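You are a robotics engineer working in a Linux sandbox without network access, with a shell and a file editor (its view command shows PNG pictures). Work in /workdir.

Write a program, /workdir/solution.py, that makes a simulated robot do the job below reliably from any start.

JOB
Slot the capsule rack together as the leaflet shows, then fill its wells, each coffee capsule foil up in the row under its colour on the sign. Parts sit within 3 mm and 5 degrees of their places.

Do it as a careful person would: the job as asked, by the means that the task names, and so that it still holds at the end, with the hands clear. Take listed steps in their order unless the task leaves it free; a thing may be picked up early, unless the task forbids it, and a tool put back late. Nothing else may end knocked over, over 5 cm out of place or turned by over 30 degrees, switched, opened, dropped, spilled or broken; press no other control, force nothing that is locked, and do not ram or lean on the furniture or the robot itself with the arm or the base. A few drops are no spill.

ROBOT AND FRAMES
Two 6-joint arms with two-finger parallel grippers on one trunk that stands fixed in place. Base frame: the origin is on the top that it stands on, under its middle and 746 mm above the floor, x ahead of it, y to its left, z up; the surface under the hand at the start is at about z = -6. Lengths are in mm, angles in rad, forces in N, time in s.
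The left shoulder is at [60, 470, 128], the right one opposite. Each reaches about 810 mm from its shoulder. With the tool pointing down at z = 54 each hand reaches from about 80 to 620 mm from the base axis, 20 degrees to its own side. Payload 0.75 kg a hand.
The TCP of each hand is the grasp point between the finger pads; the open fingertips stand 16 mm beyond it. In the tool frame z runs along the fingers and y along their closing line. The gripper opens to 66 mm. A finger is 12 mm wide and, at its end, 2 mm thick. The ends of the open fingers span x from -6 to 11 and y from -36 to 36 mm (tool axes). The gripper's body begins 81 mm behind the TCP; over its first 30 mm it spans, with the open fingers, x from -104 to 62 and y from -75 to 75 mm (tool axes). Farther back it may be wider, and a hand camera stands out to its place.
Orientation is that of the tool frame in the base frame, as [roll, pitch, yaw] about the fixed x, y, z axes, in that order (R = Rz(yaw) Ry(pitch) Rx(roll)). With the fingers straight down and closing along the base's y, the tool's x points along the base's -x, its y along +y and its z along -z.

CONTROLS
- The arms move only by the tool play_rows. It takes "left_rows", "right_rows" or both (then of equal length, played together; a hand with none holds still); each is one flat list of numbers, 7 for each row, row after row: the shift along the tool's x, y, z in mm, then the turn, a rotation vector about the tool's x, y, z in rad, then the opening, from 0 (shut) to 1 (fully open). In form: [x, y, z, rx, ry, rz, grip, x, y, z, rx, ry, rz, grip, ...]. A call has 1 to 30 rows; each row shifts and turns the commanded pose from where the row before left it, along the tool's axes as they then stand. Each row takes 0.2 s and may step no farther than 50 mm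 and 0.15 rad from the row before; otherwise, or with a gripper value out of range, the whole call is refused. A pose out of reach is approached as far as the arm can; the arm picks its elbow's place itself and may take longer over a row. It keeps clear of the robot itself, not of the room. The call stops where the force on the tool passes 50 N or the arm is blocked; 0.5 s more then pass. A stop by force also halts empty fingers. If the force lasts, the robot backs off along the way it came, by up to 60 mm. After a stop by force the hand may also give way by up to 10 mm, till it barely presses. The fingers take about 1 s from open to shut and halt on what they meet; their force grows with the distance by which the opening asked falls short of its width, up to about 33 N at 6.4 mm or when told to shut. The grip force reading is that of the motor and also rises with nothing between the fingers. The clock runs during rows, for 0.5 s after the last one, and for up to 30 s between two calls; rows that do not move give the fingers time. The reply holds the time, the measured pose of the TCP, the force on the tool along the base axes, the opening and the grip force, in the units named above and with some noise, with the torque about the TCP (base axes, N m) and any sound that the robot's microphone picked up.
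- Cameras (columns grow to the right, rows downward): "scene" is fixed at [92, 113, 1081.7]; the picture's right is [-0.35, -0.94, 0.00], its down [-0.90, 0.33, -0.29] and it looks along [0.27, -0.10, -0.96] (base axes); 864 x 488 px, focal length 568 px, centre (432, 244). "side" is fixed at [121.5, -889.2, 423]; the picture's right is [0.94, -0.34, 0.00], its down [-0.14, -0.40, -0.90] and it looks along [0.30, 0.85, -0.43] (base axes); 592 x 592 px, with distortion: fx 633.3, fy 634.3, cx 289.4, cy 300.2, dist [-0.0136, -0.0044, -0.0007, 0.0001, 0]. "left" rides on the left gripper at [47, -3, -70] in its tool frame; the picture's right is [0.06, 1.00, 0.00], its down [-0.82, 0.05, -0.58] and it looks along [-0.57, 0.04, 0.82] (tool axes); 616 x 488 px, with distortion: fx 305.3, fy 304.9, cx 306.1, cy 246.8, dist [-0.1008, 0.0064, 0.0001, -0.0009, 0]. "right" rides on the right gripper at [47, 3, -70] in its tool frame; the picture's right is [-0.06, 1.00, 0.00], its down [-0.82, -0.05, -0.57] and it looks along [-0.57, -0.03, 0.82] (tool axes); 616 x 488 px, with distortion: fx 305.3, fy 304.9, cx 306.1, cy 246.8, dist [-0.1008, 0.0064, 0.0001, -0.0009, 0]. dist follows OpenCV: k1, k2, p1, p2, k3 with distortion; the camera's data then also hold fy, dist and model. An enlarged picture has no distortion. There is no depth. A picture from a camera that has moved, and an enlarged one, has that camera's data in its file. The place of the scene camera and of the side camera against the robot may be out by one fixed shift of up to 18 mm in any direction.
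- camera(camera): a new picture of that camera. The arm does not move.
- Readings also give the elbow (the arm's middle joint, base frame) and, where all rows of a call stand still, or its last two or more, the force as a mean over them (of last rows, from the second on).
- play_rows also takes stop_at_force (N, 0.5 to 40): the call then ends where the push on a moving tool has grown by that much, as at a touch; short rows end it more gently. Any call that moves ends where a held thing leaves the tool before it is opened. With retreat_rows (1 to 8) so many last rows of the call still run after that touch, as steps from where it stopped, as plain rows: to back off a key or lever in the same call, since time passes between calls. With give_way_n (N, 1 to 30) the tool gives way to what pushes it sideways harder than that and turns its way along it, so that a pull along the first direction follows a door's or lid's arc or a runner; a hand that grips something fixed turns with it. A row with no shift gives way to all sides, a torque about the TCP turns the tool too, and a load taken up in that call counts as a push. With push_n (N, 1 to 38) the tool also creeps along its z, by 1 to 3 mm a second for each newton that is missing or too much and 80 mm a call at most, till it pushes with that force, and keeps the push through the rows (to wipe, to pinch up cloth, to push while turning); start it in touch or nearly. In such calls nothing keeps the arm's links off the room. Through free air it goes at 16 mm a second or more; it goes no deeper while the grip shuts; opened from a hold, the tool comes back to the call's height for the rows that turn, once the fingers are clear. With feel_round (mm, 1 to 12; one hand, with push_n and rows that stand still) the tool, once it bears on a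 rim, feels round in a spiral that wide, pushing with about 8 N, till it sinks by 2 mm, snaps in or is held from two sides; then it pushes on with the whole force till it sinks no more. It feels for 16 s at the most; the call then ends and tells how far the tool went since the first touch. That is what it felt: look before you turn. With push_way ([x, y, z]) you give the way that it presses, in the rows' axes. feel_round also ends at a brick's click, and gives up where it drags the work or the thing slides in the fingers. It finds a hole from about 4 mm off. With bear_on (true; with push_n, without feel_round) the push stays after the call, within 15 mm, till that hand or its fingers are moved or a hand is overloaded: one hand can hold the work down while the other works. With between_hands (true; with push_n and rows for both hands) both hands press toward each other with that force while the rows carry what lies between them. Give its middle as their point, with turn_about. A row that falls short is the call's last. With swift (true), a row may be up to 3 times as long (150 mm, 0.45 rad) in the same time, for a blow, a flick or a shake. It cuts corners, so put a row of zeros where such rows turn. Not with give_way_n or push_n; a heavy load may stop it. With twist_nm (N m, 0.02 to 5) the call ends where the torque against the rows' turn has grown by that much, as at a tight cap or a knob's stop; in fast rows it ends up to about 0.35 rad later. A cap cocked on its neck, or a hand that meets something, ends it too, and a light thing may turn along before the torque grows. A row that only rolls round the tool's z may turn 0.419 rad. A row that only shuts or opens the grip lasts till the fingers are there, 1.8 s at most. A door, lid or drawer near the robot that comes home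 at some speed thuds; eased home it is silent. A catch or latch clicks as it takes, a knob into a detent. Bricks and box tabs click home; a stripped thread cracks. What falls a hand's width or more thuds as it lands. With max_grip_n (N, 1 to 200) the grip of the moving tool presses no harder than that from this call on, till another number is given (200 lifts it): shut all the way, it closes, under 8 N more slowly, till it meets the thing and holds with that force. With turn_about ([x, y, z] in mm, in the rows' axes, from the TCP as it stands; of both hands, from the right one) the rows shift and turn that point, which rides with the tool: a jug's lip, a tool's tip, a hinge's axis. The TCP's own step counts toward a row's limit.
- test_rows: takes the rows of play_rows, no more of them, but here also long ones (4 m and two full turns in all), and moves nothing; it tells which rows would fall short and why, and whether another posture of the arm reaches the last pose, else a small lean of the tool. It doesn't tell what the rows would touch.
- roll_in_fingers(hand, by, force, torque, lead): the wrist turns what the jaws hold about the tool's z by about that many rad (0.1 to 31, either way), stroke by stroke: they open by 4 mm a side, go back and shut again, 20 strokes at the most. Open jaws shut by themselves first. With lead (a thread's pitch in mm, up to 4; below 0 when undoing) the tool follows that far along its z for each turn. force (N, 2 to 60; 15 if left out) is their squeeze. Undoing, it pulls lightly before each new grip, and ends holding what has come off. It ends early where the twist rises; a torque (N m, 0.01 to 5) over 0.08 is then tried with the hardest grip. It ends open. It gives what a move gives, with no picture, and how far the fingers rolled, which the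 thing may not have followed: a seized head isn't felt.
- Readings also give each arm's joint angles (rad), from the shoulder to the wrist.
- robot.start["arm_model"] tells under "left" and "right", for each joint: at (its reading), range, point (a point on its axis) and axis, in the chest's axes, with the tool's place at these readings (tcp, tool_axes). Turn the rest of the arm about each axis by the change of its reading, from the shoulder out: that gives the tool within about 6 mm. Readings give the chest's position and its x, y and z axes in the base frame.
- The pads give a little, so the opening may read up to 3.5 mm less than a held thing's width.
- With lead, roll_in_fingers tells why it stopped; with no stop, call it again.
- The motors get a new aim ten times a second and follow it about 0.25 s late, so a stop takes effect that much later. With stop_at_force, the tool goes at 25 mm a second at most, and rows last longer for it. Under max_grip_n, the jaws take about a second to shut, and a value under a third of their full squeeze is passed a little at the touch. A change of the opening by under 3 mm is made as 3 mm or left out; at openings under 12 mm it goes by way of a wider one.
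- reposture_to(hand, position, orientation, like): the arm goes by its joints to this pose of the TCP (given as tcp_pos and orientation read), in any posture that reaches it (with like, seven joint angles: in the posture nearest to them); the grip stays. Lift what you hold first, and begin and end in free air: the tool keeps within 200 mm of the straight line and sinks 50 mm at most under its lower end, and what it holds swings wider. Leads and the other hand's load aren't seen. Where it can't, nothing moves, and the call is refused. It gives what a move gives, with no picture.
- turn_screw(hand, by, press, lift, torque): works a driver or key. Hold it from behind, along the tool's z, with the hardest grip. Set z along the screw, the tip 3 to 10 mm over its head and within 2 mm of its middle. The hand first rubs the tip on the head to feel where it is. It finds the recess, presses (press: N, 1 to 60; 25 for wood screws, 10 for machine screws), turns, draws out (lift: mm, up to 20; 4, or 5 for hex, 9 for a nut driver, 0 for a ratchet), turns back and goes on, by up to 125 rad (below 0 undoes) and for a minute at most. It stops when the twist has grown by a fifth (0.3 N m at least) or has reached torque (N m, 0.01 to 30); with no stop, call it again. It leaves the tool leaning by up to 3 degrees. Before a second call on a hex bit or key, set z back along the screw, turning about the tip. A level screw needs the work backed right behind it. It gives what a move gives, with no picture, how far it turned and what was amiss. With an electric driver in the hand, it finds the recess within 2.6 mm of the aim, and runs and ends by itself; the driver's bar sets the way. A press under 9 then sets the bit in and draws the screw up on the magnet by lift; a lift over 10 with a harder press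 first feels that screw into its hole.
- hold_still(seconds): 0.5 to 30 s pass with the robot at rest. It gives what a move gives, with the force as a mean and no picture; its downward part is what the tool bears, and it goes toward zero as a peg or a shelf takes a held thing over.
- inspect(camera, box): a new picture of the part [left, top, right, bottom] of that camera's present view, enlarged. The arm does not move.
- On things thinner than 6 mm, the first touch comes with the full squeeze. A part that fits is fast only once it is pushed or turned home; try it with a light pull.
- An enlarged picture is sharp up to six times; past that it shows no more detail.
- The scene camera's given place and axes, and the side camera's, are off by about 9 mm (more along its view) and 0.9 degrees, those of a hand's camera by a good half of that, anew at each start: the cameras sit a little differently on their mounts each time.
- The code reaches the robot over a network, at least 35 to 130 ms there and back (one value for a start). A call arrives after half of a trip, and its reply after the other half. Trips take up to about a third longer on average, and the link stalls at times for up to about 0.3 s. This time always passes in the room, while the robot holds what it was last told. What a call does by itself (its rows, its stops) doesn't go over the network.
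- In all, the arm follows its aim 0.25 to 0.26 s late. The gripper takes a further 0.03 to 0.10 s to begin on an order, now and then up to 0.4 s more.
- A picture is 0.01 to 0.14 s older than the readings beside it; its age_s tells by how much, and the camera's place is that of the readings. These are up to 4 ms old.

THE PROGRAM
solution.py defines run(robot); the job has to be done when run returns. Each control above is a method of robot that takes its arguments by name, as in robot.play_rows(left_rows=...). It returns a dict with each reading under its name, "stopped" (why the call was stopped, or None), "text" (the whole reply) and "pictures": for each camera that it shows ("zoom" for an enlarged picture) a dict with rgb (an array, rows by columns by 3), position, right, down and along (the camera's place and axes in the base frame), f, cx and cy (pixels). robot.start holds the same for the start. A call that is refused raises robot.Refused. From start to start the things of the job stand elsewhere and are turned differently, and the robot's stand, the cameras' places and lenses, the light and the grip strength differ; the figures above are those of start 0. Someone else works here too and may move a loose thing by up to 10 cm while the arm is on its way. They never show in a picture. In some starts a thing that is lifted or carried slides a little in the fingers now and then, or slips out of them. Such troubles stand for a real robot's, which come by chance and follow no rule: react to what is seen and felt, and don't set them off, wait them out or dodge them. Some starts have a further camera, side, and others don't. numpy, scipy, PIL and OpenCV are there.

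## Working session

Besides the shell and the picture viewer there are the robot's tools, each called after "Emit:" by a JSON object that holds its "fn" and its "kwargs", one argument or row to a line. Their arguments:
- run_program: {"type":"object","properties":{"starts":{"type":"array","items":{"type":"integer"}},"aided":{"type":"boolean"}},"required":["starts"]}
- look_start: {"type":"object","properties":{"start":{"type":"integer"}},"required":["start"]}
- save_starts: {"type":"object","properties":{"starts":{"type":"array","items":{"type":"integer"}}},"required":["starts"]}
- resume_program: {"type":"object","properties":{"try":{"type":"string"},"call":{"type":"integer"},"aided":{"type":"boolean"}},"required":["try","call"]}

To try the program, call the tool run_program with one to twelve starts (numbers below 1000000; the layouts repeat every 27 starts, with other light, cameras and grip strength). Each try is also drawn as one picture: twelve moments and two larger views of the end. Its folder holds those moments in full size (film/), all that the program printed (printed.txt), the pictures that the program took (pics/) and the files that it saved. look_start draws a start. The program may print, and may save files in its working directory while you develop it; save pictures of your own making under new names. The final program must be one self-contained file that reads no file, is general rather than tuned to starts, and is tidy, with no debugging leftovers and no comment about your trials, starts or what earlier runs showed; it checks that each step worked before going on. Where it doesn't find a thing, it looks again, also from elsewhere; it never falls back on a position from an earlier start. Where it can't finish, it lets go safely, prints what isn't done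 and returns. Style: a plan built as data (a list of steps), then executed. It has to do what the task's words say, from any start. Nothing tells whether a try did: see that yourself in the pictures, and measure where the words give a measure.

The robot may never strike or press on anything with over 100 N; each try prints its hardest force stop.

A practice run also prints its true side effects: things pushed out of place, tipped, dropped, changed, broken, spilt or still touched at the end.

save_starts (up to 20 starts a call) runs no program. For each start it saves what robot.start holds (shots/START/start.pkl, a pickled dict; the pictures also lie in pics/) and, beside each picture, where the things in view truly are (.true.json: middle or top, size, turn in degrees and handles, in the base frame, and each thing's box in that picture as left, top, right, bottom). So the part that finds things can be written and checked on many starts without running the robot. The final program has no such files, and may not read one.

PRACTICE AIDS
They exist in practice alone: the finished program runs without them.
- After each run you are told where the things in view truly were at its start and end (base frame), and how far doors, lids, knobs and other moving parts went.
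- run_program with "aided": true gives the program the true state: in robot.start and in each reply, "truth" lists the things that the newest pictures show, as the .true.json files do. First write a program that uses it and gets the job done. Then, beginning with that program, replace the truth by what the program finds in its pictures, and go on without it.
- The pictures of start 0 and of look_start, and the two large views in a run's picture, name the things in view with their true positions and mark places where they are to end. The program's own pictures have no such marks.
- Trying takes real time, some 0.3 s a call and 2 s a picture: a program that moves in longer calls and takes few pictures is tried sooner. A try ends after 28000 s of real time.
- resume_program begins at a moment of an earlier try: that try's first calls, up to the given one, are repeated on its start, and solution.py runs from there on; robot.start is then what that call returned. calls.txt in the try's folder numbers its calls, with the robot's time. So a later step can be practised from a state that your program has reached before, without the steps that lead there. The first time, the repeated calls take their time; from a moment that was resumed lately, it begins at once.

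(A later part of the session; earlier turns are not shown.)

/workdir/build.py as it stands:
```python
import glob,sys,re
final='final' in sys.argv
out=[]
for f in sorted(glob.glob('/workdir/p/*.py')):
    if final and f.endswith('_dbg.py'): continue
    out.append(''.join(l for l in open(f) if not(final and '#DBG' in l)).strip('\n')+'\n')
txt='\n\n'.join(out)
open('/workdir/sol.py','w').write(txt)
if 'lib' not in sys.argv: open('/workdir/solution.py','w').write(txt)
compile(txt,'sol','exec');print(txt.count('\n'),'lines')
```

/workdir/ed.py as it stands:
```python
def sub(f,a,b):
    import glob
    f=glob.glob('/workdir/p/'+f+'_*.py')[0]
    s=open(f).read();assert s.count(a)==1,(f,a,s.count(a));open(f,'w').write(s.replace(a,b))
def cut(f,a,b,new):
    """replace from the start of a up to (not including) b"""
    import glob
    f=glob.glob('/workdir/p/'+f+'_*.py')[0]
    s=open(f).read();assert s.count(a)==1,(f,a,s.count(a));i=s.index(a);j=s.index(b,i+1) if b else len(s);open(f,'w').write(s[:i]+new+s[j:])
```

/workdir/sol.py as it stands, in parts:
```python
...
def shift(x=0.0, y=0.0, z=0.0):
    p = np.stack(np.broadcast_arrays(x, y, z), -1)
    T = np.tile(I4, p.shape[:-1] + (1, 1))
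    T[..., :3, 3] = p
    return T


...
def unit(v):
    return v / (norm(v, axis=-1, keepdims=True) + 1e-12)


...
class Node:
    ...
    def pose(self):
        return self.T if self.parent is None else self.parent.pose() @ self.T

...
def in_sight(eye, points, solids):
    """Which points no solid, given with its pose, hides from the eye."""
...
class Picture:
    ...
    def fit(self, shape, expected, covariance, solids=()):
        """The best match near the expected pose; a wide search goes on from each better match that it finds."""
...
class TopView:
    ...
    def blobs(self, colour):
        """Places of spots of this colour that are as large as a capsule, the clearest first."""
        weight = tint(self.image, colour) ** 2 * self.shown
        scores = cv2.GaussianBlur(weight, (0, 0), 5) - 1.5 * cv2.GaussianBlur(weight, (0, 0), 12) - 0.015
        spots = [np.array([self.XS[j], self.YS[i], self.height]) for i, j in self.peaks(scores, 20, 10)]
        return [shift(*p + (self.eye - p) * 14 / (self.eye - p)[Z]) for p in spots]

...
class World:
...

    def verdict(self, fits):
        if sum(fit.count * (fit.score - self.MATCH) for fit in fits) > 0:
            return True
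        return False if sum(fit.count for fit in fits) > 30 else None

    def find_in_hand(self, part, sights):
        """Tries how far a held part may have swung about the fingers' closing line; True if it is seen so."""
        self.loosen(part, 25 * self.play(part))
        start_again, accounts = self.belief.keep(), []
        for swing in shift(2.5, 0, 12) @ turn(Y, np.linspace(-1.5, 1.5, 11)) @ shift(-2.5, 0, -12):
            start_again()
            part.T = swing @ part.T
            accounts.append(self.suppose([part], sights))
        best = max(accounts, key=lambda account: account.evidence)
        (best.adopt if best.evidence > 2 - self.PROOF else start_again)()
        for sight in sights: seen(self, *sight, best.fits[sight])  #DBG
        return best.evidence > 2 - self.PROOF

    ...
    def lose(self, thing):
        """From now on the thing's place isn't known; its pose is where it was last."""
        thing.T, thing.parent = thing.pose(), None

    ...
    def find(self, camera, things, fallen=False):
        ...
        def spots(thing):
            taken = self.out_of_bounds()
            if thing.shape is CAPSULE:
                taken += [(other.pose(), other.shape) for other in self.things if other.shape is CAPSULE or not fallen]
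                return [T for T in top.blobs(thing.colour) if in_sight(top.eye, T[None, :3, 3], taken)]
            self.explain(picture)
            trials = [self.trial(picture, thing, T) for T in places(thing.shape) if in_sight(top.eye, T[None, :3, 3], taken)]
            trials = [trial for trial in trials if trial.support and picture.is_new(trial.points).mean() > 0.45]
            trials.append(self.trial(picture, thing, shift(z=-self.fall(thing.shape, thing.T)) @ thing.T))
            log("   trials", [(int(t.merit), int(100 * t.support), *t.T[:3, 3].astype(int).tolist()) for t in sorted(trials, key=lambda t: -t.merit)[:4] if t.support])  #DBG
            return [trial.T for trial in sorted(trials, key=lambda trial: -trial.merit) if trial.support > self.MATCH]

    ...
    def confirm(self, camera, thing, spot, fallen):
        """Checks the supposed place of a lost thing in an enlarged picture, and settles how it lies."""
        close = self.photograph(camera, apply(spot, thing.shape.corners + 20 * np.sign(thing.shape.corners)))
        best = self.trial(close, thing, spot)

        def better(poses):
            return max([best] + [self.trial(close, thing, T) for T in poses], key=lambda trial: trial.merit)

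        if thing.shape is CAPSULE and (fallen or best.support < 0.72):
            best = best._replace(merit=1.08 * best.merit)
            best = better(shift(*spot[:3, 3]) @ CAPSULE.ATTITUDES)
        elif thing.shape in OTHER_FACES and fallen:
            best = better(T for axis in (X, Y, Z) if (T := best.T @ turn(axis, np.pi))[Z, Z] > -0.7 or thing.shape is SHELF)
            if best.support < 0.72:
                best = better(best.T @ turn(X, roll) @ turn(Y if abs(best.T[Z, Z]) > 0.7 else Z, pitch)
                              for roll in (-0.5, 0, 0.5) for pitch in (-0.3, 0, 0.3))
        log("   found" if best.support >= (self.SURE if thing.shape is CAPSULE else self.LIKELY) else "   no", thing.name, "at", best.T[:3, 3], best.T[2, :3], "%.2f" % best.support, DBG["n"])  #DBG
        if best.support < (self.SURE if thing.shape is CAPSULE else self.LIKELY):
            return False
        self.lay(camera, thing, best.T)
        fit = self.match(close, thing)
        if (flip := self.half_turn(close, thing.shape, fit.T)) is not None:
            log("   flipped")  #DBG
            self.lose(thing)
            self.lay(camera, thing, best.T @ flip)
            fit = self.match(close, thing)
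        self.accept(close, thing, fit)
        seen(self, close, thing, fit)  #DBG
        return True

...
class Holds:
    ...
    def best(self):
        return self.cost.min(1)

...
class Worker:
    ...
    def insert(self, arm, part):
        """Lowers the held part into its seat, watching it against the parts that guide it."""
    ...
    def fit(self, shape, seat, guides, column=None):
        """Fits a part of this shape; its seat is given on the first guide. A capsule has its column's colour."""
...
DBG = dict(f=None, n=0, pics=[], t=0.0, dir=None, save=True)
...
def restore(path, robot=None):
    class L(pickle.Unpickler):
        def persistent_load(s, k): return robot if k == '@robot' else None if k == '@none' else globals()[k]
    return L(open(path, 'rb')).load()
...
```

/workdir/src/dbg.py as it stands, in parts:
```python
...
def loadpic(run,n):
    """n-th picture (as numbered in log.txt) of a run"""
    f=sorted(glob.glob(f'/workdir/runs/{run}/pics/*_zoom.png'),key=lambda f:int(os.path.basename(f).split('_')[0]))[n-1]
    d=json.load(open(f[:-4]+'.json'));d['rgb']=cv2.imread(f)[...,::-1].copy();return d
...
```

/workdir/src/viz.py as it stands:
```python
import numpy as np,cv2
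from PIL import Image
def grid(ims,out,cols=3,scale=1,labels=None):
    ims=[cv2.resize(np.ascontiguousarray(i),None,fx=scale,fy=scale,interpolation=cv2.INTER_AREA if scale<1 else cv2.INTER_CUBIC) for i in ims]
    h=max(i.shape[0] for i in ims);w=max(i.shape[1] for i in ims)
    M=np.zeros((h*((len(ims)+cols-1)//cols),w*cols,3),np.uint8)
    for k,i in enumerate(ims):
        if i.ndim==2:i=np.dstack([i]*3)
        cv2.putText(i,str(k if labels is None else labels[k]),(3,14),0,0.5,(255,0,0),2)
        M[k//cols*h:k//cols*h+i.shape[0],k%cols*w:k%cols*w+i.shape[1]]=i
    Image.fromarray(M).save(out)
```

```bash
cd /workdir && ./lg 021_start216 572 640 all | grep "purple c 4" | cut -c1-110; grep "orange capsule 3" runs/021_start216/log.txt | grep -v present | head -12 | cut -c1-130; ./sh 021_start216 216 223 224 341 347 350
```

```text
 572.1 PICK right purple c 4 [-5.1 1.4 19.2 -114.2 -867.5 -244.9] at [ 389.4 -187.8 14.3]
 590.0 #216 right purple c 4 0.09/157 REJECT
 590.0 TROUBLE the purple c 4 isn't where it was
 598.7 found purple c 4 at [279.9 -462.6 22.8] [0. 0.4 0.9] 0.88 218
 598.7 #218 scene purple c 4 0.99/34 [-5. -6.5 -9.9 -211.8 -178.2 134.] 2
 598.7 present {'foot': [97], 'holder': [61], 'purple c 1': [80], 'purple c 2': [99], 'purple c 3': [97], 'pur
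 598.7 found purple c 4 at [280.9 -460.8 27.8] [0. 0.8 0.7] 0.88 223
 598.7 #223 scene purple c 4 0.92/31 [3.6 -59.2 -18.3 -564. 149.3 -179.2] 10
 616.5 found purple c 4 at [274.3 -471.6 26.4] [-0. 0.4 0.9] 0.86 224
 616.5 #224 right purple c 4 0.90/60 [-5.1 -15.6 -22.6 -602. -73.6 13.1] 26
 625.4 #225 scene purple c 4 0.98/35 [-3.9 -1.4 -14.9 -140.7 59.1 -18.8] 15
 625.4 PICK right purple c 4 [-2.2 -8.2 15.4 793.1 608.5 -1700.7] at [ 278.8 -465.6 17.]
 630.9 #228 right purple c 4 0.81/126 [0.3 4.6 -5.3 -81.3 20.6 -5.1] 6
 632.7 #229 right purple c 4 0.80/124 [0.5 2.8 -4.9 -49. 17.3 10.3] 5
  15.1    found orange capsule 3 at [ 393.3 -397.1    9.1] [0. 0. 1.] 0.80 16
  15.1      #16 scene orange capsule 3 0.80/82 [ -3.5 -18.1 -50.9 -64.5  25.2  46.5] 5
 938.9 PICK right orange capsule 3 [   0.     5.4   19.1 -273.9  273.9 1553.4] at [ 388.5 -413.7   14.2]
 953.9    found orange capsule 3 at [ 387.9 -413.5   14.1] [0. 0. 1.] 0.81 341
 953.9      #341 scene orange capsule 3 0.79/86 [ -3.3 -17.2 -48.6 -55.6  21.1  53.5] 4
 953.9    found orange capsule 3 at [ 387.4 -416.8   22.6] [0.  0.8 0.7] 0.82 347
 953.9      #347 scene orange capsule 3 0.82/89 [   0.6   -4.    -7.1 -199.2 -103.   106.2] 3
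 993.0    found orange capsule 3 at [ 386.3 -414.4   21.7] [0.1 0.6 0.8] 0.80 350
 993.0      #350 right orange capsule 3 0.81/82 [  -2.8   -5.    -3.7 -656.9  157.1   48.4] 19
1001.6      #351 scene orange capsule 3 0.82/79 [  3.   12.5 -56.  -16.7 -11.4  -9.3] 5
1001.6 PICK right orange capsule 3 [  -1.4    5.2   19.1 -319.4  245.1 1811.6] at [ 387.9 -412.2   18.3]
1005.9      #354 right orange capsule 3 0.91/117 [ -0.3   0.5  -3.3 -70.4  23.6  17.9] 2
```

View /tmp/a.png

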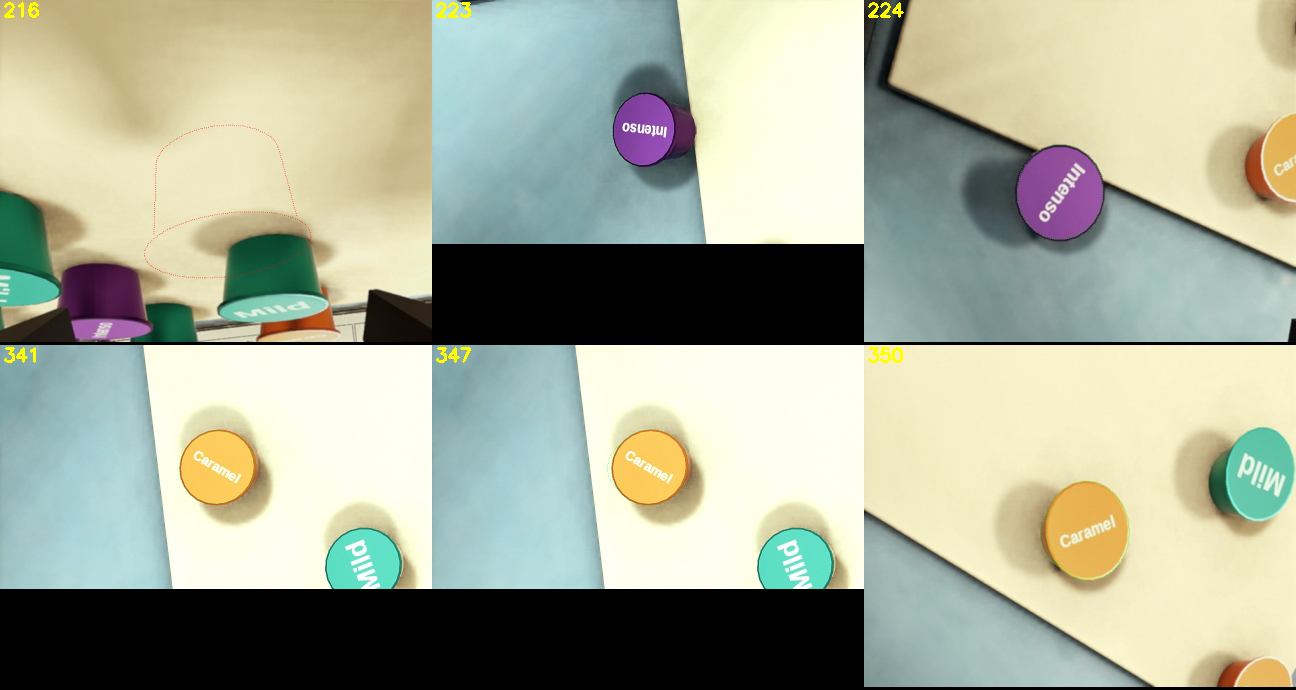

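```bash
cd /workdir && cat > e1.py <<'E'
from ed import *
sub('f','1.08 * best.merit','1.3 * best.merit')
sub('f','''                return [T for T in top.blobs(thing.colour) if in_sight(top.eye, T[None, :3, 3], taken)]''',
'''                return [T for T in top.blobs(thing.colour)
                        if in_sight(top.eye, T[None, :3, 3] + 12 * unit(T[:3, 3] - top.eye), taken)]''')
E
python e1.py; python build.py lib; cat t21.py | head -20; cat > t58.py <<'E'
import sys;sys.path.insert(0,'src')
from dbg import *
DBG['save']=False;DBG['echo']=True
import sol
sol.seen=lambda *a:None
class R:
    def inspect(s,**k):return {'pictures':{'zoom':s.d}}
for run,snap,name,ns in (('021_start216','13_1','purple capsule 4',(218,223,224)),('021_start216','20_1','orange capsule 3',(341,347,350)),('020_start18','14_3','orange capsule 3',(256,262,270,271)),('020_start7','16_3r','purple capsule 3',(288,294,302)),('020_start8','19_3','purple capsule 1',(361,370))):
    for n in ns:
        r=R();r.d=loadpic(run,n);w=restore(f'runs/{run}/s/{snap}.pkl',r)[0].world;p=next(p for p in w.parts if p.name==name)
        T=p.pose();w.lose(p);w.confirm(w.scene if r.d['position'][2]>900 else w.arms[1].camera,p,shift(*T[:3,3]),True)
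E
python t58.py
```

```text
2350 lines
import sys;sys.path.insert(0,'src')
from dbg import *
DBG['save']=False;DBG['echo']=True
class Rep:
    """replays recorded scene pictures: picks the zoom that best contains the requested box"""
    def __init__(s,run,ns):
        s.start=pickle.load(open('shots/0/start.pkl','rb'));s.P=[loadpic(run,n) for n in ns];s.start['pictures']['scene']=s.P[0]
    def inspect(s,camera,box):
        p0=s.P[0]
        if box[2]-box[0]>800:return {'pictures':{'zoom':p0}}
        c=(np.array(box).reshape(2,2).mean(0)-[p0['cx'],p0['cy']])/p0['f'];z=864/(box[2]-box[0])*p0['f']
        return {'pictures':{'zoom':min(s.P,key=lambda p:norm(c*p['f']+[p['cx']-432,p['cy']-244])+600*abs(np.log(p['f']/z)))}}
if __name__=='__main__':
    w=World(Rep(sys.argv[1],range(1,int(sys.argv[2]))));t=time.time()
    for a in w.arms:a.joints.read(tucked([.9 if a.hand=="left" else -.9,0,0,0,0,0]))
    print(w.find(w.scene,[w.foot,w.holder]));w.find_mat();print(w.find(w.scene,w.parts[4:]),time.time()-t)
    for c in w.parts[8:]:
        T=c.pose();print(c.name,T[:3,3],'tilt %.0f'%np.degrees(np.arccos(T[2,2])),apply(inv(w.mat.pose()),T[:3,3]))
   no purple capsule 4 at [ 280.54 -461.56   27.02] [-0.    0.98  0.22] 0.61 1
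   no purple capsule 4 at [ 280.46 -461.69   26.71] [0.   0.98 0.22] 0.59 2
   found purple capsule 4 at [ 274.69 -472.29   26.55] [0. 0. 1.] 0.88 3
   found orange capsule 3 at [ 387.67 -413.88   14.12] [0. 0. 1.] 0.80 4
   found orange capsule 3 at [ 387.68 -413.92   14.12] [0. 0. 1.] 0.79 5
   found orange capsule 3 at [ 388.54 -412.87   14.12] [0. 0. 1.] 0.79 6
   found orange capsule 3 at [511.37  -5.67  14.  ] [0. 0. 1.] 0.93 7
   found orange capsule 3 at [511.63  -5.07  14.  ] [0. 0. 1.] 0.82 8
   found orange capsule 3 at [511.43  -5.61  14.  ] [0. 0. 1.] 0.93 9
   found orange capsule 3 at [511.36  -5.09  14.  ] [0. 0. 1.] 0.77 10
   found purple capsule 3 at [ 439.21 -253.79   23.1 ] [0.   0.75 0.66] 0.88 11
   found purple capsule 3 at [ 439.45 -254.27   21.55] [0.   0.98 0.22] 0.75 12
   found purple capsule 3 at [ 439.   -254.07   21.55] [0.   0.98 0.22] 0.87 13
   found purple capsule 1 at [ 551.74 -250.45   14.92] [-0.    0.43 -0.9 ] 0.82 14
   found purple capsule 1 at [ 552.69 -249.95   14.92] [ 0.    0.43 -0.9 ] 0.81 15
```

```bash
cd /workdir && cat > e1.py <<'E'
from ed import *
cut('f','''    def verdict(self''','''    def find_in_hand''','''    def verdict(self, fits):
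        surplus = sum(fit.count * (fit.score - self.MATCH) for fit in fits)
        if surplus > 0:
            return True
        return False if surplus < -4 and sum(fit.count for fit in fits) > 30 else None

''')
E
python e1.py; python build.py; echo '{}' > opt.json; rm -rf runs/01[1-6]_*/pics runs/01[1-6]_*/s
```

```text
2351 lines
```

Emit:
{"fn": "run_program", "kwargs": {
  "starts": [224,225,226,227,228,229,230,231,232,233]
}}

```text
start 224: the program ran to its end; ended at 1085 s after 871 calls; force stops 0; side effects: none; picture: runs/022_start224/film.png
truly, at the start (base frame, mm): slate foot middle [348.0, 102.0, 11.0], turned -92.0 degrees; stepped side middle [532.0, 404.0, 92.0], turned -92.0 degrees; stepped side middle [486.0, 406.0, 92.0], turned -92.0 degrees; cross rail middle [400.0, 410.0, 27.0], turned -92.0 degrees; flavour sign middle [442.0, 408.0, 43.0], turned -92.0 degrees; capsule shelf middle [326.0, 413.0, 12.0], turned -91.0 degrees; coffee capsule middle [372.0, -94.0, 16.0], turned -92.0 degrees; coffee capsule middle [366.0, -242.0, 16.0], turned 2.0 degrees; coffee capsule middle [369.0, -168.0, 16.0], turned -45.0 degrees; capsule shelf middle [211.0, 404.0, 12.0], turned -89.0 degrees; coffee capsule middle [437.0, -171.0, 16.0], turned 143.0 degrees; coffee capsule middle [511.0, -26.0, 16.0], turned 106.0 degrees; coffee capsule middle [477.0, -96.0, 16.0], turned 54.0 degrees; capsule shelf middle [296.0, -201.0, 12.0], turned -93.0 degrees; coffee capsule middle [431.0, -319.0, 16.0], turned -123.0 degrees; coffee capsule middle [363.0, -316.0, 16.0], turned 49.0 degrees
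truly, at the end (base frame, mm): slate foot middle [348.0, 102.0, 11.0], turned -92.0 degrees; stepped side middle [345.0, 7.0, 88.0], turned -2.0 degrees; stepped side middle [353.0, 196.0, 88.0], turned -2.0 degrees; cross rail middle [350.0, 102.0, 74.0], turned 88.0 degrees; flavour sign middle [453.0, 97.0, 167.0], turned -92.0 degrees; capsule shelf middle [417.0, 99.0, 122.0], turned 88.0 degrees; coffee capsule middle [420.0, 159.0, 133.0], turned -80.0 degrees; coffee capsule middle [366.0, 101.0, 109.0], turned 74.0 degrees; coffee capsule middle [368.0, 160.0, 109.0], turned 9.0 degrees; capsule shelf middle [365.0, 101.0, 98.0], turned 88.0 degrees; coffee capsule middle [363.0, 41.0, 109.0], turned -177.0 degrees; coffee capsule middle [417.0, 99.0, 133.0], turned 57.0 degrees; coffee capsule middle [415.0, 39.0, 133.0], turned -11.0 degrees; capsule shelf middle [262.0, 105.0, 50.0], turned 88.0 degrees; coffee capsule middle [260.0, 45.0, 61.0], turned 144.0 degrees; coffee capsule middle [313.0, 104.0, 85.0], turned 136.0 degrees
third shelf: the right arm was stopped: stopped in row 5 (right hand): the held thing left the tool; the commanded pose is now the measured one
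The rack is built and filled.

start 225: the program ran to its end; ended at 1541 s after 1128 calls; force stops 0; side effects: none; picture: runs/022_start225/film.png
truly, at the start (base frame, mm): slate foot middle [465.0, 84.0, 6.0], turned -177.0 degrees; stepped side middle [540.0, 409.0, 87.0], turned -87.0 degrees; stepped side middle [494.0, 406.0, 87.0], turned -87.0 degrees; cross rail middle [409.0, 401.0, 22.0], turned -87.0 degrees; flavour sign middle [450.0, 404.0, 38.0], turned -87.0 degrees; capsule shelf middle [335.0, 397.0, 7.0], turned -85.0 degrees; coffee capsule middle [432.0, -103.0, 11.0], turned -87.0 degrees; coffee capsule middle [441.0, -251.0, 11.0], turned 7.0 degrees; coffee capsule middle [300.0, -37.0, 11.0], turned -148.0 degrees; capsule shelf middle [233.0, 422.0, 7.0], turned -105.0 degrees; coffee capsule middle [470.0, -181.0, 11.0], turned -80.0 degrees; coffee capsule middle [568.0, -95.0, 11.0], turned -71.0 degrees; coffee capsule middle [500.0, -99.0, 11.0], turned 101.0 degrees; capsule shelf middle [367.0, -217.0, 7.0], turned -88.0 degrees; coffee capsule middle [368.0, -383.0, 8.0], turned 143.0 degrees; coffee capsule middle [446.0, -325.0, 11.0], turned 54.0 degrees
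truly, at the end (base frame, mm): slate foot middle [465.0, 84.0, 6.0], turned -177.0 degrees; stepped side middle [560.0, 89.0, 83.0], turned -87.0 degrees; stepped side middle [370.0, 78.0, 83.0], turned -87.0 degrees; cross rail middle [465.0, 82.0, 69.0], turned -177.0 degrees; flavour sign middle [471.0, -20.0, 162.0], turned -177.0 degrees; capsule shelf middle [469.0, 15.0, 117.0], turned 3.0 degrees; coffee capsule middle [409.0, 11.0, 128.0], turned 9.0 degrees; coffee capsule middle [467.0, 67.0, 104.0], turned 114.0 degrees; coffee capsule middle [528.0, 19.0, 128.0], turned 142.0 degrees; capsule shelf middle [467.0, 67.0, 93.0], turned 3.0 degrees; coffee capsule middle [527.0, 70.0, 104.0], turned 61.0 degrees; coffee capsule middle [469.0, 16.0, 128.0], turned -7.0 degrees; coffee capsule middle [408.0, 63.0, 104.0], turned 102.0 degrees; capsule shelf middle [463.0, 119.0, 69.0], turned 3.0 degrees; coffee capsule middle [401.0, 169.0, 56.0], turned -80.0 degrees; coffee capsule middle [464.0, 119.0, 80.0], turned -109.0 degrees
The rack is built and filled.

start 226: the program ran to its end; ended at 1124 s after 863 calls; force stops 0; side effects: none; picture: runs/022_start226/film.png
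truly, at the start (base frame, mm): slate foot middle [358.0, -8.0, 8.0], turned -93.0 degrees; stepped side middle [543.0, 294.0, 89.0], turned -93.0 degrees; stepped side middle [497.0, 296.0, 89.0], turned -93.0 degrees; cross rail middle [411.0, 300.0, 24.0], turned -93.0 degrees; flavour sign middle [453.0, 298.0, 40.0], turned -93.0 degrees; capsule shelf middle [337.0, 304.0, 9.0], turned -91.0 degrees; coffee capsule middle [382.0, -204.0, 13.0], turned -93.0 degrees; coffee capsule middle [375.0, -352.0, 13.0], turned 1.0 degrees; coffee capsule middle [224.0, -217.0, 13.0], turned 52.0 degrees; capsule shelf middle [199.0, 247.0, 9.0], turned 130.0 degrees; coffee capsule middle [446.0, -281.0, 13.0], turned 142.0 degrees; coffee capsule middle [517.0, -210.0, 13.0], turned -77.0 degrees; coffee capsule middle [450.0, -207.0, 13.0], turned 95.0 degrees; capsule shelf middle [305.0, -311.0, 9.0], turned -94.0 degrees; coffee capsule middle [440.0, -429.0, 13.0], turned -124.0 degrees; coffee capsule middle [372.0, -426.0, 13.0], turned 48.0 degrees
truly, at the end (base frame, mm): slate foot middle [358.0, -8.0, 8.0], turned -93.0 degrees; stepped side middle [355.0, -103.0, 85.0], turned -2.0 degrees; stepped side middle [363.0, 87.0, 85.0], turned -2.0 degrees; cross rail middle [360.0, -7.0, 72.0], turned -92.0 degrees; flavour sign middle [463.0, -12.0, 164.0], turned -93.0 degrees; capsule shelf middle [375.0, -9.0, 95.0], turned 87.0 degrees; coffee capsule middle [425.0, -71.0, 130.0], turned 162.0 degrees; coffee capsule middle [375.0, -8.0, 106.0], turned 82.0 degrees; coffee capsule middle [430.0, 49.0, 130.0], turned 110.0 degrees; capsule shelf middle [323.0, -5.0, 71.0], turned -93.0 degrees; coffee capsule middle [378.0, 51.0, 106.0], turned -143.0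 degrees; coffee capsule middle [427.0, -10.0, 130.0], turned -155.0 degrees; coffee capsule middle [372.0, -69.0, 106.0], turned 19.0 degrees; capsule shelf middle [427.0, -10.0, 119.0], turned 88.0 degrees; coffee capsule middle [269.0, -64.0, 58.0], turned -62.0 degrees; coffee capsule middle [322.0, -5.0, 82.0], turned -179.0 degrees
third shelf: the left arm was stopped: stopped in row 8 (left hand): the held thing left the tool; the commanded pose is now the measured one
The rack is built and filled.

start 227: the program ran to its end; ended at 1401 s after 1042 calls; force stops 0; side effects: none; picture: runs/022_start227/film.png
truly, at the start (base frame, mm): slate foot middle [338.0, 69.0, 13.0], turned -178.0 degrees; stepped side middle [523.0, 356.0, 94.0], turned -84.0 degrees; stepped side middle [477.0, 351.0, 94.0], turned -84.0 degrees; cross rail middle [391.0, 342.0, 29.0], turned -84.0 degrees; flavour sign middle [433.0, 347.0, 45.0], turned -84.0 degrees; capsule shelf middle [318.0, 334.0, 14.0], turned -82.0 degrees; coffee capsule middle [440.0, -161.0, 18.0], turned -84.0 degrees; coffee capsule middle [570.0, -61.0, 18.0], turned 32.0 degrees; coffee capsule middle [448.0, -234.0, 18.0], turned -37.0 degrees; capsule shelf middle [68.0, 297.0, 6.0], turned -18.0 degrees; coffee capsule middle [516.0, -227.0, 18.0], turned 151.0 degrees; coffee capsule middle [575.0, -146.0, 18.0], turned -68.0 degrees; coffee capsule middle [507.0, -153.0, 18.0], turned 104.0 degrees; capsule shelf middle [380.0, -278.0, 14.0], turned -85.0 degrees; coffee capsule middle [532.0, -374.0, 18.0], turned -115.0 degrees; coffee capsule middle [590.0, -288.0, 18.0], turned 94.0 degrees
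truly, at the end (base frame, mm): slate foot middle [338.0, 69.0, 13.0], turned -178.0 degrees; stepped side middle [243.0, 66.0, 90.0], turned -88.0 degrees; stepped side middle [433.0, 72.0, 90.0], turned -88.0 degrees; cross rail middle [338.0, 68.0, 77.0], turned -178.0 degrees; flavour sign middle [342.0, -35.0, 169.0], turned -178.0 degrees; capsule shelf middle [339.0, 54.0, 100.0], turned 2.0 degrees; coffee capsule middle [401.0, 4.0, 135.0], turned 24.0 degrees; coffee capsule middle [340.0, 1.0, 135.0], turned 5.0 degrees; coffee capsule middle [281.0, -1.0, 135.0], turned -107.0 degrees; capsule shelf middle [337.0, 104.0, 76.0], turned -178.0 degrees; coffee capsule middle [399.0, 56.0, 111.0], turned 147.0 degrees; coffee capsule middle [339.0, 54.0, 111.0], turned -6.0 degrees; coffee capsule middle [280.0, 52.0, 111.0], turned -166.0 degrees; capsule shelf middle [334.0, 157.0, 52.0], turned -178.0 degrees; coffee capsule middle [276.0, 103.0, 87.0], turned -80.0 degrees; coffee capsule middle [337.0, 104.0, 87.0], turned -114.0 degrees
The rack is built and filled.

start 228: the program ran to its end; ended at 1508 s after 1094 calls; force stops 0; side effects: none; picture: runs/022_start228/film.png
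truly, at the start (base frame, mm): slate foot middle [453.0, 84.0, 13.0], turned 175.0 degrees; stepped side middle [573.0, 334.0, 94.0], turned -95.0 degrees; stepped side middle [527.0, 338.0, 94.0], turned -95.0 degrees; cross rail middle [442.0, 345.0, 29.0], turned -95.0 degrees; flavour sign middle [484.0, 341.0, 45.0], turned -95.0 degrees; capsule shelf middle [368.0, 351.0, 14.0], turned -93.0 degrees; coffee capsule middle [370.0, -101.0, 18.0], turned 111.0 degrees; coffee capsule middle [188.0, -114.0, 15.0], turned -12.0 degrees; coffee capsule middle [386.0, -231.0, 18.0], turned -48.0 degrees; capsule shelf middle [224.0, 259.0, 13.0], turned 69.0 degrees; coffee capsule middle [383.0, -304.0, 18.0], turned -158.0 degrees; coffee capsule middle [534.0, -151.0, 18.0], turned -174.0 degrees; coffee capsule middle [460.0, -163.0, 18.0], turned 93.0 degrees; capsule shelf middle [311.0, -261.0, 14.0], turned -96.0 degrees; coffee capsule middle [441.0, -385.0, 18.0], turned -126.0 degrees; coffee capsule middle [373.0, -379.0, 18.0], turned 46.0 degrees
truly, at the end (base frame, mm): slate foot middle [453.0, 84.0, 13.0], turned 175.0 degrees; stepped side middle [547.0, 76.0, 90.0], turned -94.0 degrees; stepped side middle [358.0, 91.0, 90.0], turned -94.0 degrees; cross rail middle [453.0, 82.0, 76.0], turned -5.0 degrees; flavour sign middle [444.0, -20.0, 169.0], turned 175.0 degrees; capsule shelf middle [451.0, 69.0, 100.0], turned -5.0 degrees; coffee capsule middle [387.0, 19.0, 139.0], turned 30.0 degrees; coffee capsule middle [448.0, 16.0, 135.0], turned 14.0 degrees; coffee capsule middle [400.0, 177.0, 63.0], turned 125.0 degrees; capsule shelf middle [448.0, 16.0, 124.0], turned 175.0 degrees; coffee capsule middle [391.0, 74.0, 111.0],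 turned 165.0 degrees; coffee capsule middle [451.0, 69.0, 111.0], turned -60.0 degrees; coffee capsule middle [510.0, 64.0, 111.0], turned -138.0 degrees; capsule shelf middle [455.0, 120.0, 76.0], turned 175.0 degrees; coffee capsule middle [519.0, 167.0, 63.0], turned -24.0 degrees; coffee capsule middle [456.0, 120.0, 87.0], turned -82.0 degrees
The rack is built and filled.

start 229: the program ran to its end; ended at 1112 s after 836 calls; force stops 0; side effects: none; picture: runs/022_start229/film.png
truly, at the start (base frame, mm): slate foot middle [424.0, 10.0, 14.0], turned -80.0 degrees; stepped side middle [541.0, 290.0, 95.0], turned -91.0 degrees; stepped side middle [495.0, 291.0, 95.0], turned -91.0 degrees; cross rail middle [409.0, 292.0, 30.0], turned -91.0 degrees; flavour sign middle [451.0, 291.0, 46.0], turned -91.0 degrees; capsule shelf middle [335.0, 293.0, 15.0], turned -89.0 degrees; coffee capsule middle [396.0, -213.0, 19.0], turned -91.0 degrees; coffee capsule middle [394.0, -361.0, 19.0], turned 3.0 degrees; coffee capsule middle [395.0, -287.0, 19.0], turned -44.0 degrees; capsule shelf middle [152.0, 207.0, 11.0], turned -67.0 degrees; coffee capsule middle [463.0, -288.0, 19.0], turned 144.0 degrees; coffee capsule middle [532.0, -215.0, 19.0], turned -75.0 degrees; coffee capsule middle [464.0, -214.0, 19.0], turned 97.0 degrees; capsule shelf middle [322.0, -322.0, 15.0], turned -92.0 degrees; coffee capsule middle [442.0, -466.0, 19.0], turned 12.0 degrees; coffee capsule middle [354.0, -488.0, 15.0], turned 131.0 degrees
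truly, at the end (base frame, mm): slate foot middle [425.0, 11.0, 14.0], turned -80.0 degrees; stepped side middle [442.0, -83.0, 91.0], turned 10.0 degrees; stepped side middle [409.0, 104.0, 91.0], turned 10.0 degrees; cross rail middle [427.0, 11.0, 77.0], turned -80.0 degrees; flavour sign middle [528.0, 29.0, 170.0], turned -80.0 degrees; capsule shelf middle [492.0, 22.0, 125.0], turned 100.0 degrees; coffee capsule middle [482.0, 82.0, 136.0], turned -144.0 degrees; coffee capsule middle [442.0, 14.0, 112.0], turned -91.0 degrees; coffee capsule middle [431.0, 73.0, 112.0], turned 22.0 degrees; capsule shelf middle [442.0, 13.0, 101.0], turned 100.0 degrees; coffee capsule middle [452.0, -46.0, 112.0], turned 83.0 degrees; coffee capsule middle [492.0, 22.0, 136.0], turned -4.0 degrees; coffee capsule middle [502.0, -36.0, 136.0], turned 36.0 degrees; capsule shelf middle [391.0, 4.0, 77.0], turned 100.0 degrees; coffee capsule middle [350.0, -64.0, 64.0], turned 80.0 degrees; coffee capsule middle [340.0, -6.0, 64.0], turned -73.0 degrees
The rack is built and filled.

start 230: the program ran to its end; ended at 1049 s after 836 calls; force stops 0; side effects: none; picture: runs/022_start230/film.png
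truly, at the start (base frame, mm): slate foot middle [340.0, 24.0, 14.0], turned -78.0 degrees; stepped side middle [535.0, 329.0, 95.0], turned -90.0 degrees; stepped side middle [489.0, 329.0, 95.0], turned -90.0 degrees; cross rail middle [403.0, 330.0, 30.0], turned -90.0 degrees; flavour sign middle [445.0, 329.0, 46.0], turned -90.0 degrees; capsule shelf middle [329.0, 330.0, 15.0], turned -89.0 degrees; coffee capsule middle [393.0, -175.0, 19.0], turned -90.0 degrees; coffee capsule middle [392.0, -323.0, 19.0], turned 4.0 degrees; coffee capsule middle [393.0, -249.0, 19.0], turned -43.0 degrees; capsule shelf middle [229.0, 379.0, 15.0], turned 89.0 degrees; coffee capsule middle [461.0, -250.0, 19.0], turned 145.0 degrees; coffee capsule middle [531.0, -131.0, 19.0], turned 117.0 degrees; coffee capsule middle [461.0, -176.0, 19.0], turned 98.0 degrees; capsule shelf middle [320.0, -285.0, 15.0], turned -91.0 degrees; coffee capsule middle [460.0, -398.0, 19.0], turned -121.0 degrees; coffee capsule middle [392.0, -397.0, 19.0], turned 51.0 degrees
truly, at the end (base frame, mm): slate foot middle [340.0, 24.0, 14.0], turned -78.0 degrees; stepped side middle [360.0, -69.0, 91.0], turned 11.0 degrees; stepped side middle [322.0, 117.0, 91.0], turned 11.0 degrees; cross rail middle [342.0, 24.0, 77.0], turned 102.0 degrees; flavour sign middle [443.0, 45.0, 170.0], turned -78.0 degrees; capsule shelf middle [408.0, 38.0, 125.0], turned 102.0 degrees; coffee capsule middle [420.0, -21.0, 136.0], turned -169.0 degrees; coffee capsule middle [356.0, 28.0, 112.0], turned -93.0 degrees; coffee capsule middle [344.0, 87.0, 112.0], turned 1.0 degrees; capsule shelf middle [254.0, 7.0, 53.0], turned 101.0 degrees; coffee capsule middle [368.0, -31.0, 112.0], turned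 98.0 degrees; coffee capsule middle [408.0, 38.0, 136.0], turned 56.0 degrees; coffee capsule middle [395.0, 96.0, 136.0], turned 64.0 degrees; capsule shelf middle [356.0, 28.0, 101.0], turned 102.0 degrees; coffee capsule middle [243.0, 67.0, 64.0], turned -37.0 degrees; coffee capsule middle [305.0, 17.0, 88.0], turned -59.0 degrees
top shelf: the shelf 2 isn't where it was
The rack is built and filled.

start 231: the program ran to its end; ended at 1176 s after 910 calls; force stops 0; side effects: none; picture: runs/022_start231/film.png
truly, at the start (base frame, mm): slate foot middle [455.0, 55.0, 8.0], turned -95.0 degrees; stepped side middle [563.0, 374.0, 89.0], turned -90.0 degrees; stepped side middle [517.0, 374.0, 89.0], turned -90.0 degrees; cross rail middle [431.0, 373.0, 24.0], turned -90.0 degrees; flavour sign middle [473.0, 373.0, 40.0], turned -90.0 degrees; capsule shelf middle [357.0, 372.0, 9.0], turned -88.0 degrees; coffee capsule middle [427.0, -132.0, 13.0], turned -90.0 degrees; coffee capsule middle [428.0, -280.0, 13.0], turned 4.0 degrees; coffee capsule middle [427.0, -206.0, 13.0], turned -43.0 degrees; capsule shelf middle [188.0, 321.0, 7.0], turned -164.0 degrees; coffee capsule middle [271.0, -63.0, 13.0], turned -48.0 degrees; coffee capsule middle [563.0, -131.0, 13.0], turned -74.0 degrees; coffee capsule middle [495.0, -132.0, 13.0], turned 98.0 degrees; capsule shelf middle [356.0, -243.0, 9.0], turned -91.0 degrees; coffee capsule middle [496.0, -354.0, 13.0], turned -121.0 degrees; coffee capsule middle [428.0, -354.0, 13.0], turned 51.0 degrees
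truly, at the end (base frame, mm): slate foot middle [455.0, 55.0, 8.0], turned -95.0 degrees; stepped side middle [447.0, -40.0, 85.0], turned -5.0 degrees; stepped side middle [464.0, 150.0, 85.0], turned -5.0 degrees; cross rail middle [457.0, 55.0, 71.0], turned -95.0 degrees; flavour sign middle [559.0, 46.0, 164.0], turned -95.0 degrees; capsule shelf middle [524.0, 48.0, 119.0], turned 85.0 degrees; coffee capsule middle [518.0, -11.0, 130.0], turned -158.0 degrees; coffee capsule middle [472.0, 54.0, 106.0], turned -66.0 degrees; coffee capsule middle [467.0, -5.0, 106.0], turned 12.0 degrees; capsule shelf middle [472.0, 54.0, 95.0], turned 85.0 degrees; coffee capsule middle [478.0, 113.0, 106.0], turned -5.0 degrees; coffee capsule middle [524.0, 49.0, 130.0], turned 119.0 degrees; coffee capsule middle [529.0, 108.0, 130.0], turned -103.0 degrees; capsule shelf middle [420.0, 59.0, 71.0], turned 85.0 degrees; coffee capsule middle [363.0, 4.0, 58.0], turned -84.0 degrees; coffee capsule middle [420.0, 59.0, 82.0], turned -14.0 degrees
The rack is built and filled.

start 232: the program ran to its end; ended at 1192 s after 949 calls; force stops 0; side effects: none; picture: runs/022_start232/film.png
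truly, at the start (base frame, mm): slate foot middle [342.0, 106.0, 6.0], turned 3.0 degrees; stepped side middle [497.0, 367.0, 87.0], turned -91.0 degrees; stepped side middle [451.0, 367.0, 87.0], turned -91.0 degrees; cross rail middle [365.0, 369.0, 22.0], turned -91.0 degrees; flavour sign middle [407.0, 368.0, 38.0], turned -91.0 degrees; capsule shelf middle [291.0, 370.0, 7.0], turned -89.0 degrees; coffee capsule middle [349.0, -136.0, 11.0], turned -91.0 degrees; coffee capsule middle [347.0, -284.0, 11.0], turned 3.0 degrees; coffee capsule middle [190.0, -66.0, 11.0], turned 148.0 degrees; capsule shelf middle [129.0, 316.0, 6.0], turned -179.0 degrees; coffee capsule middle [416.0, -211.0, 11.0], turned 144.0 degrees; coffee capsule middle [485.0, -138.0, 11.0], turned -75.0 degrees; coffee capsule middle [417.0, -137.0, 11.0], turned 97.0 degrees; capsule shelf middle [276.0, -245.0, 7.0], turned -92.0 degrees; coffee capsule middle [414.0, -359.0, 11.0], turned -122.0 degrees; coffee capsule middle [346.0, -358.0, 11.0], turned 50.0 degrees
truly, at the end (base frame, mm): slate foot middle [342.0, 106.0, 6.0], turned 3.0 degrees; stepped side middle [437.0, 112.0, 83.0], turned 93.0 degrees; stepped side middle [247.0, 102.0, 83.0], turned 93.0 degrees; cross rail middle [342.0, 108.0, 69.0], turned -177.0 degrees; flavour sign middle [337.0, 210.0, 162.0], turned 3.0 degrees; capsule shelf middle [339.0, 175.0, 117.0], turned -177.0 degrees; coffee capsule middle [399.0, 179.0, 128.0], turned 34.0 degrees; coffee capsule middle [342.0, 123.0, 104.0], turned 153.0 degrees; coffee capsule middle [279.0, 173.0, 128.0], turned -14.0 degrees; capsule shelf middle [342.0, 124.0, 93.0], turned -177.0 degrees; coffee capsule middle [282.0, 121.0, 104.0],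 turned 102.0 degrees; coffee capsule middle [338.0, 175.0, 128.0], turned 6.0 degrees; coffee capsule middle [402.0, 127.0, 104.0], turned -110.0 degrees; capsule shelf middle [345.0, 71.0, 69.0], turned -177.0 degrees; coffee capsule middle [288.0, 17.0, 56.0], turned -165.0 degrees; coffee capsule middle [345.0, 72.0, 80.0], turned 11.0 degrees
bottom shelf: the shelf 3 isn't where it was
capsule 3 of the second shelf: the teal capsule 3 has turned too far in the fingers
capsule 3 of the second shelf: the teal capsule 3 has turned too far in the fingers
The rack is built and filled.

start 233: the program ran to its end; ended at 1552 s after 1091 calls; force stops 0; side effects: none; picture: runs/022_start233/film.png
truly, at the start (base frame, mm): slate foot middle [395.0, 41.0, 9.0], turned 169.0 degrees; stepped side middle [535.0, 310.0, 90.0], turned -92.0 degrees; stepped side middle [489.0, 312.0, 90.0], turned -92.0 degrees; cross rail middle [403.0, 316.0, 25.0], turned -92.0 degrees; flavour sign middle [445.0, 314.0, 41.0], turned -92.0 degrees; capsule shelf middle [329.0, 319.0, 10.0], turned -91.0 degrees; coffee capsule middle [376.0, -189.0, 14.0], turned -92.0 degrees; coffee capsule middle [370.0, -337.0, 14.0], turned 2.0 degrees; coffee capsule middle [373.0, -263.0, 14.0], turned -45.0 degrees; capsule shelf middle [80.0, 248.0, 2.0], turned 97.0 degrees; coffee capsule middle [441.0, -265.0, 14.0], turned 143.0 degrees; coffee capsule middle [512.0, -194.0, 14.0], turned -76.0 degrees; coffee capsule middle [434.0, -200.0, 14.0], turned 176.0 degrees; capsule shelf middle [300.0, -296.0, 10.0], turned -93.0 degrees; coffee capsule middle [436.0, -413.0, 14.0], turned -123.0 degrees; coffee capsule middle [368.0, -411.0, 14.0], turned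 49.0 degrees
truly, at the end (base frame, mm): slate foot middle [395.0, 40.0, 9.0], turned 169.0 degrees; stepped side middle [302.0, 59.0, 86.0], turned -101.0 degrees; stepped side middle [489.0, 21.0, 86.0], turned -101.0 degrees; cross rail middle [395.0, 38.0, 73.0], turned -11.0 degrees; flavour sign middle [375.0, -63.0, 165.0], turned 169.0 degrees; capsule shelf middle [382.0, -27.0, 120.0], turned -11.0 degrees; coffee capsule middle [323.0, -16.0, 131.0], turned -134.0 degrees; coffee capsule middle [393.0, 24.0, 107.0], turned 141.0 degrees; coffee capsule middle [334.0, 36.0, 107.0], turned -86.0 degrees; capsule shelf middle [393.0, 24.0, 96.0], turned -11.0 degrees; coffee capsule middle [452.0, 13.0, 107.0], turned 146.0 degrees; coffee capsule middle [382.0, -27.0, 131.0], turned 108.0 degrees; coffee capsule middle [441.0, -40.0, 131.0], turned -88.0 degrees; capsule shelf middle [402.0, 75.0, 72.0], turned -12.0 degrees; coffee capsule middle [354.0, 137.0, 59.0], turned 134.0 degrees; coffee capsule middle [402.0, 74.0, 83.0], turned -53.0 degrees
The rack is built and filled.
```

```bash
cd /workdir; ./ins '022*' | awk '/==/ || /</ || /AGAIN/' | cut -c1-330; ./ins 022_start228 | sed -n 15,19p; ls runs/022_start228/film | head -20
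```

```text
== 022_start224
275.1 7_0 PICKl <317.1 MOVED [sign] 1.5 [sign 0.50/283 0]> -3.9 -5.0 -5.6 <330.1 MOVED [side 2] 6.1 [side 2 0.54/72 10]> off -0.6 -0.2 0.2 7 -2
440.3 10_0 PICKr <458.7 STOP time: 462.4> <458.7 TROUBLE the right arm was stopped: stopped in row 5 (right hand): the held thing left the tool; the comm> 
== 022_start225
132.5 4_0 PICKl <160.2 MOVED [right hand] 2.5 [foot 0.54/260 1]> -7.1 off 0.3 0.4 0.3 1 -1
275.0 7_0 PICKl <306.3 MOVED [sign] 7.9 [sign 0.47/92 0, sign 0.56/163 0]> -10.0 -7.8 -5.4 off -0.3 -0.1 0.1 -2 -3
== 022_start226
423.5 10_0 PICKl PICKl <450.0 STOP time: 460.1> <450.0 TROUBLE the left arm was stopped: stopped in row 8 (left hand): the held thing left the tool; the comman> 
1112.3 25_0 <1123.3 MOVED [foot] 0.0 [foot 0.54/203 1]> 
== 022_start227
133.1 4_0 PICKl <158.6 MOVED [side 1] 6.2 [side 1 0.30/213 0, side 1 0.44/185 4]> -5.5 off 0.4 0.1 0.4 2 1
1392.7 25_0 <1400.2 MOVED [holder] 1.6 [holder 0.37/176 0]> 
== 022_start228
508.9 11_0 PICKr PUTr PICKl <581.5 MOVED [shelf 3] 16.8 [shelf 3 0.51/137 41, shelf 3 0.42/201 0]> -7.5 off 1. -0.2 0.2 -5 -1
693.4 15_0 PICKl -0.4 r0.2 r-6.0 <751.6 MOVED [foot] 0.1 [foot 0.49/88 0]> off 1. 0.2 -0. 1 2
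== 022_start229
274.5 6_0 PICKl <310.6 MOVED [right hand] 0.6 [foot 0.55/221 1]> -6.5 -6.9 off 0.2 0.1 0. -2 2
== 022_start230
331.5 8_0 PICKl <346.9 MOVED [shelf 2] 6.6 [shelf 2 0.11/347 0]> <346.9 TROUBLE the shelf 2 isnt where it was> 
== 022_start231
== 022_start232
192.0 5_0 PICKl 3.6 r1.3 r-2.1 <252.9 MOVED [side 2] 0.0 [side 2 0.58/243 1]> off -0.2 0.1 0.5 -1 1
313.8 7_0 PICKl <357.5 MOVED [sign] 3.8 [sign 0.38/317 0]> -5.0 -4.9 -5.0 off -0.1 -0.4 -0.4 5 -0
510.1 11_0 PICKr <521.5 MOVED [shelf 3] 3.3 [shelf 3 0.31/307 0]> <521.5 TROUBLE the shelf 3 isnt where it was> 
823.8 18_0 PICKr -0.5 r-1.6 r-1.6 AGAIN@868.3 <870.4 TROUBLE the teal c 3 has turned too far in the fingers> off -1.8 5. 6.4 110 27
877.4 18_1 -0.6 r-1.3 r-1.4 AGAIN@905.0 <905.0 TROUBLE the teal c 3 has turned too far in the fingers> off -3.7 6.1 7.6 123 28
== 022_start233
252.7 6_0 PICKl -3.3 -4.8 <303.8 MOVED [side 2] 0.3 [side 2 0.55/302 2]> <310.1 MOVED [side 2, side 1] 20.4 [side 1 0.46/68 2, side 2 0.74/193 26, side 1 0.82/92 36, side 2 0.41/293 0]> off 0.1 -0.5 0.1 -1 2
419.8 9_0 PICKl <462.6 MOVED [right hand] 6.3 [shelf 1 0.82/252 31, shelf 1 0.58/328 1]> -5.4 off 0.1 -0.2 -0.3 -1 -3
480.4 10_0 PICKr PUTr <509.9 MOVED [shelf 3] 4.5 [shelf 3 0.84/338 44]> PICKl -3.1 off -0.4 -0.4 -0.4 5 -0
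596.7 13_0 PICKl -1.6 r-2.9 off 0.8 -1.3 1. -8 -11
656.2 14_0 PICKl -8.4 off -0.4 -0. -0.1 -8 -5
693.4 15_0 PICKl -0.4 r0.2 r-6.0 <751.6 MOVED [foot] 0.1 [foot 0.49/88 0]> off 1. 0.2 -0. 1 2
751.6 16_0 PICKr PUTr PICKl -9.2 off -1. 1.1 -0.1 12 2
827.4 17_0 PICKr PUTr PICKl -8.0 off 0.1 0.5 -0.3 3 6
00_0s.png
01_44s.png
02_97s.png
03_171s.png
04_251s.png
05_352s.png
06_495s.png
07_685s.png
08_893s.png
09_1106s.png
10_1299s.png
11_1508s.png
```

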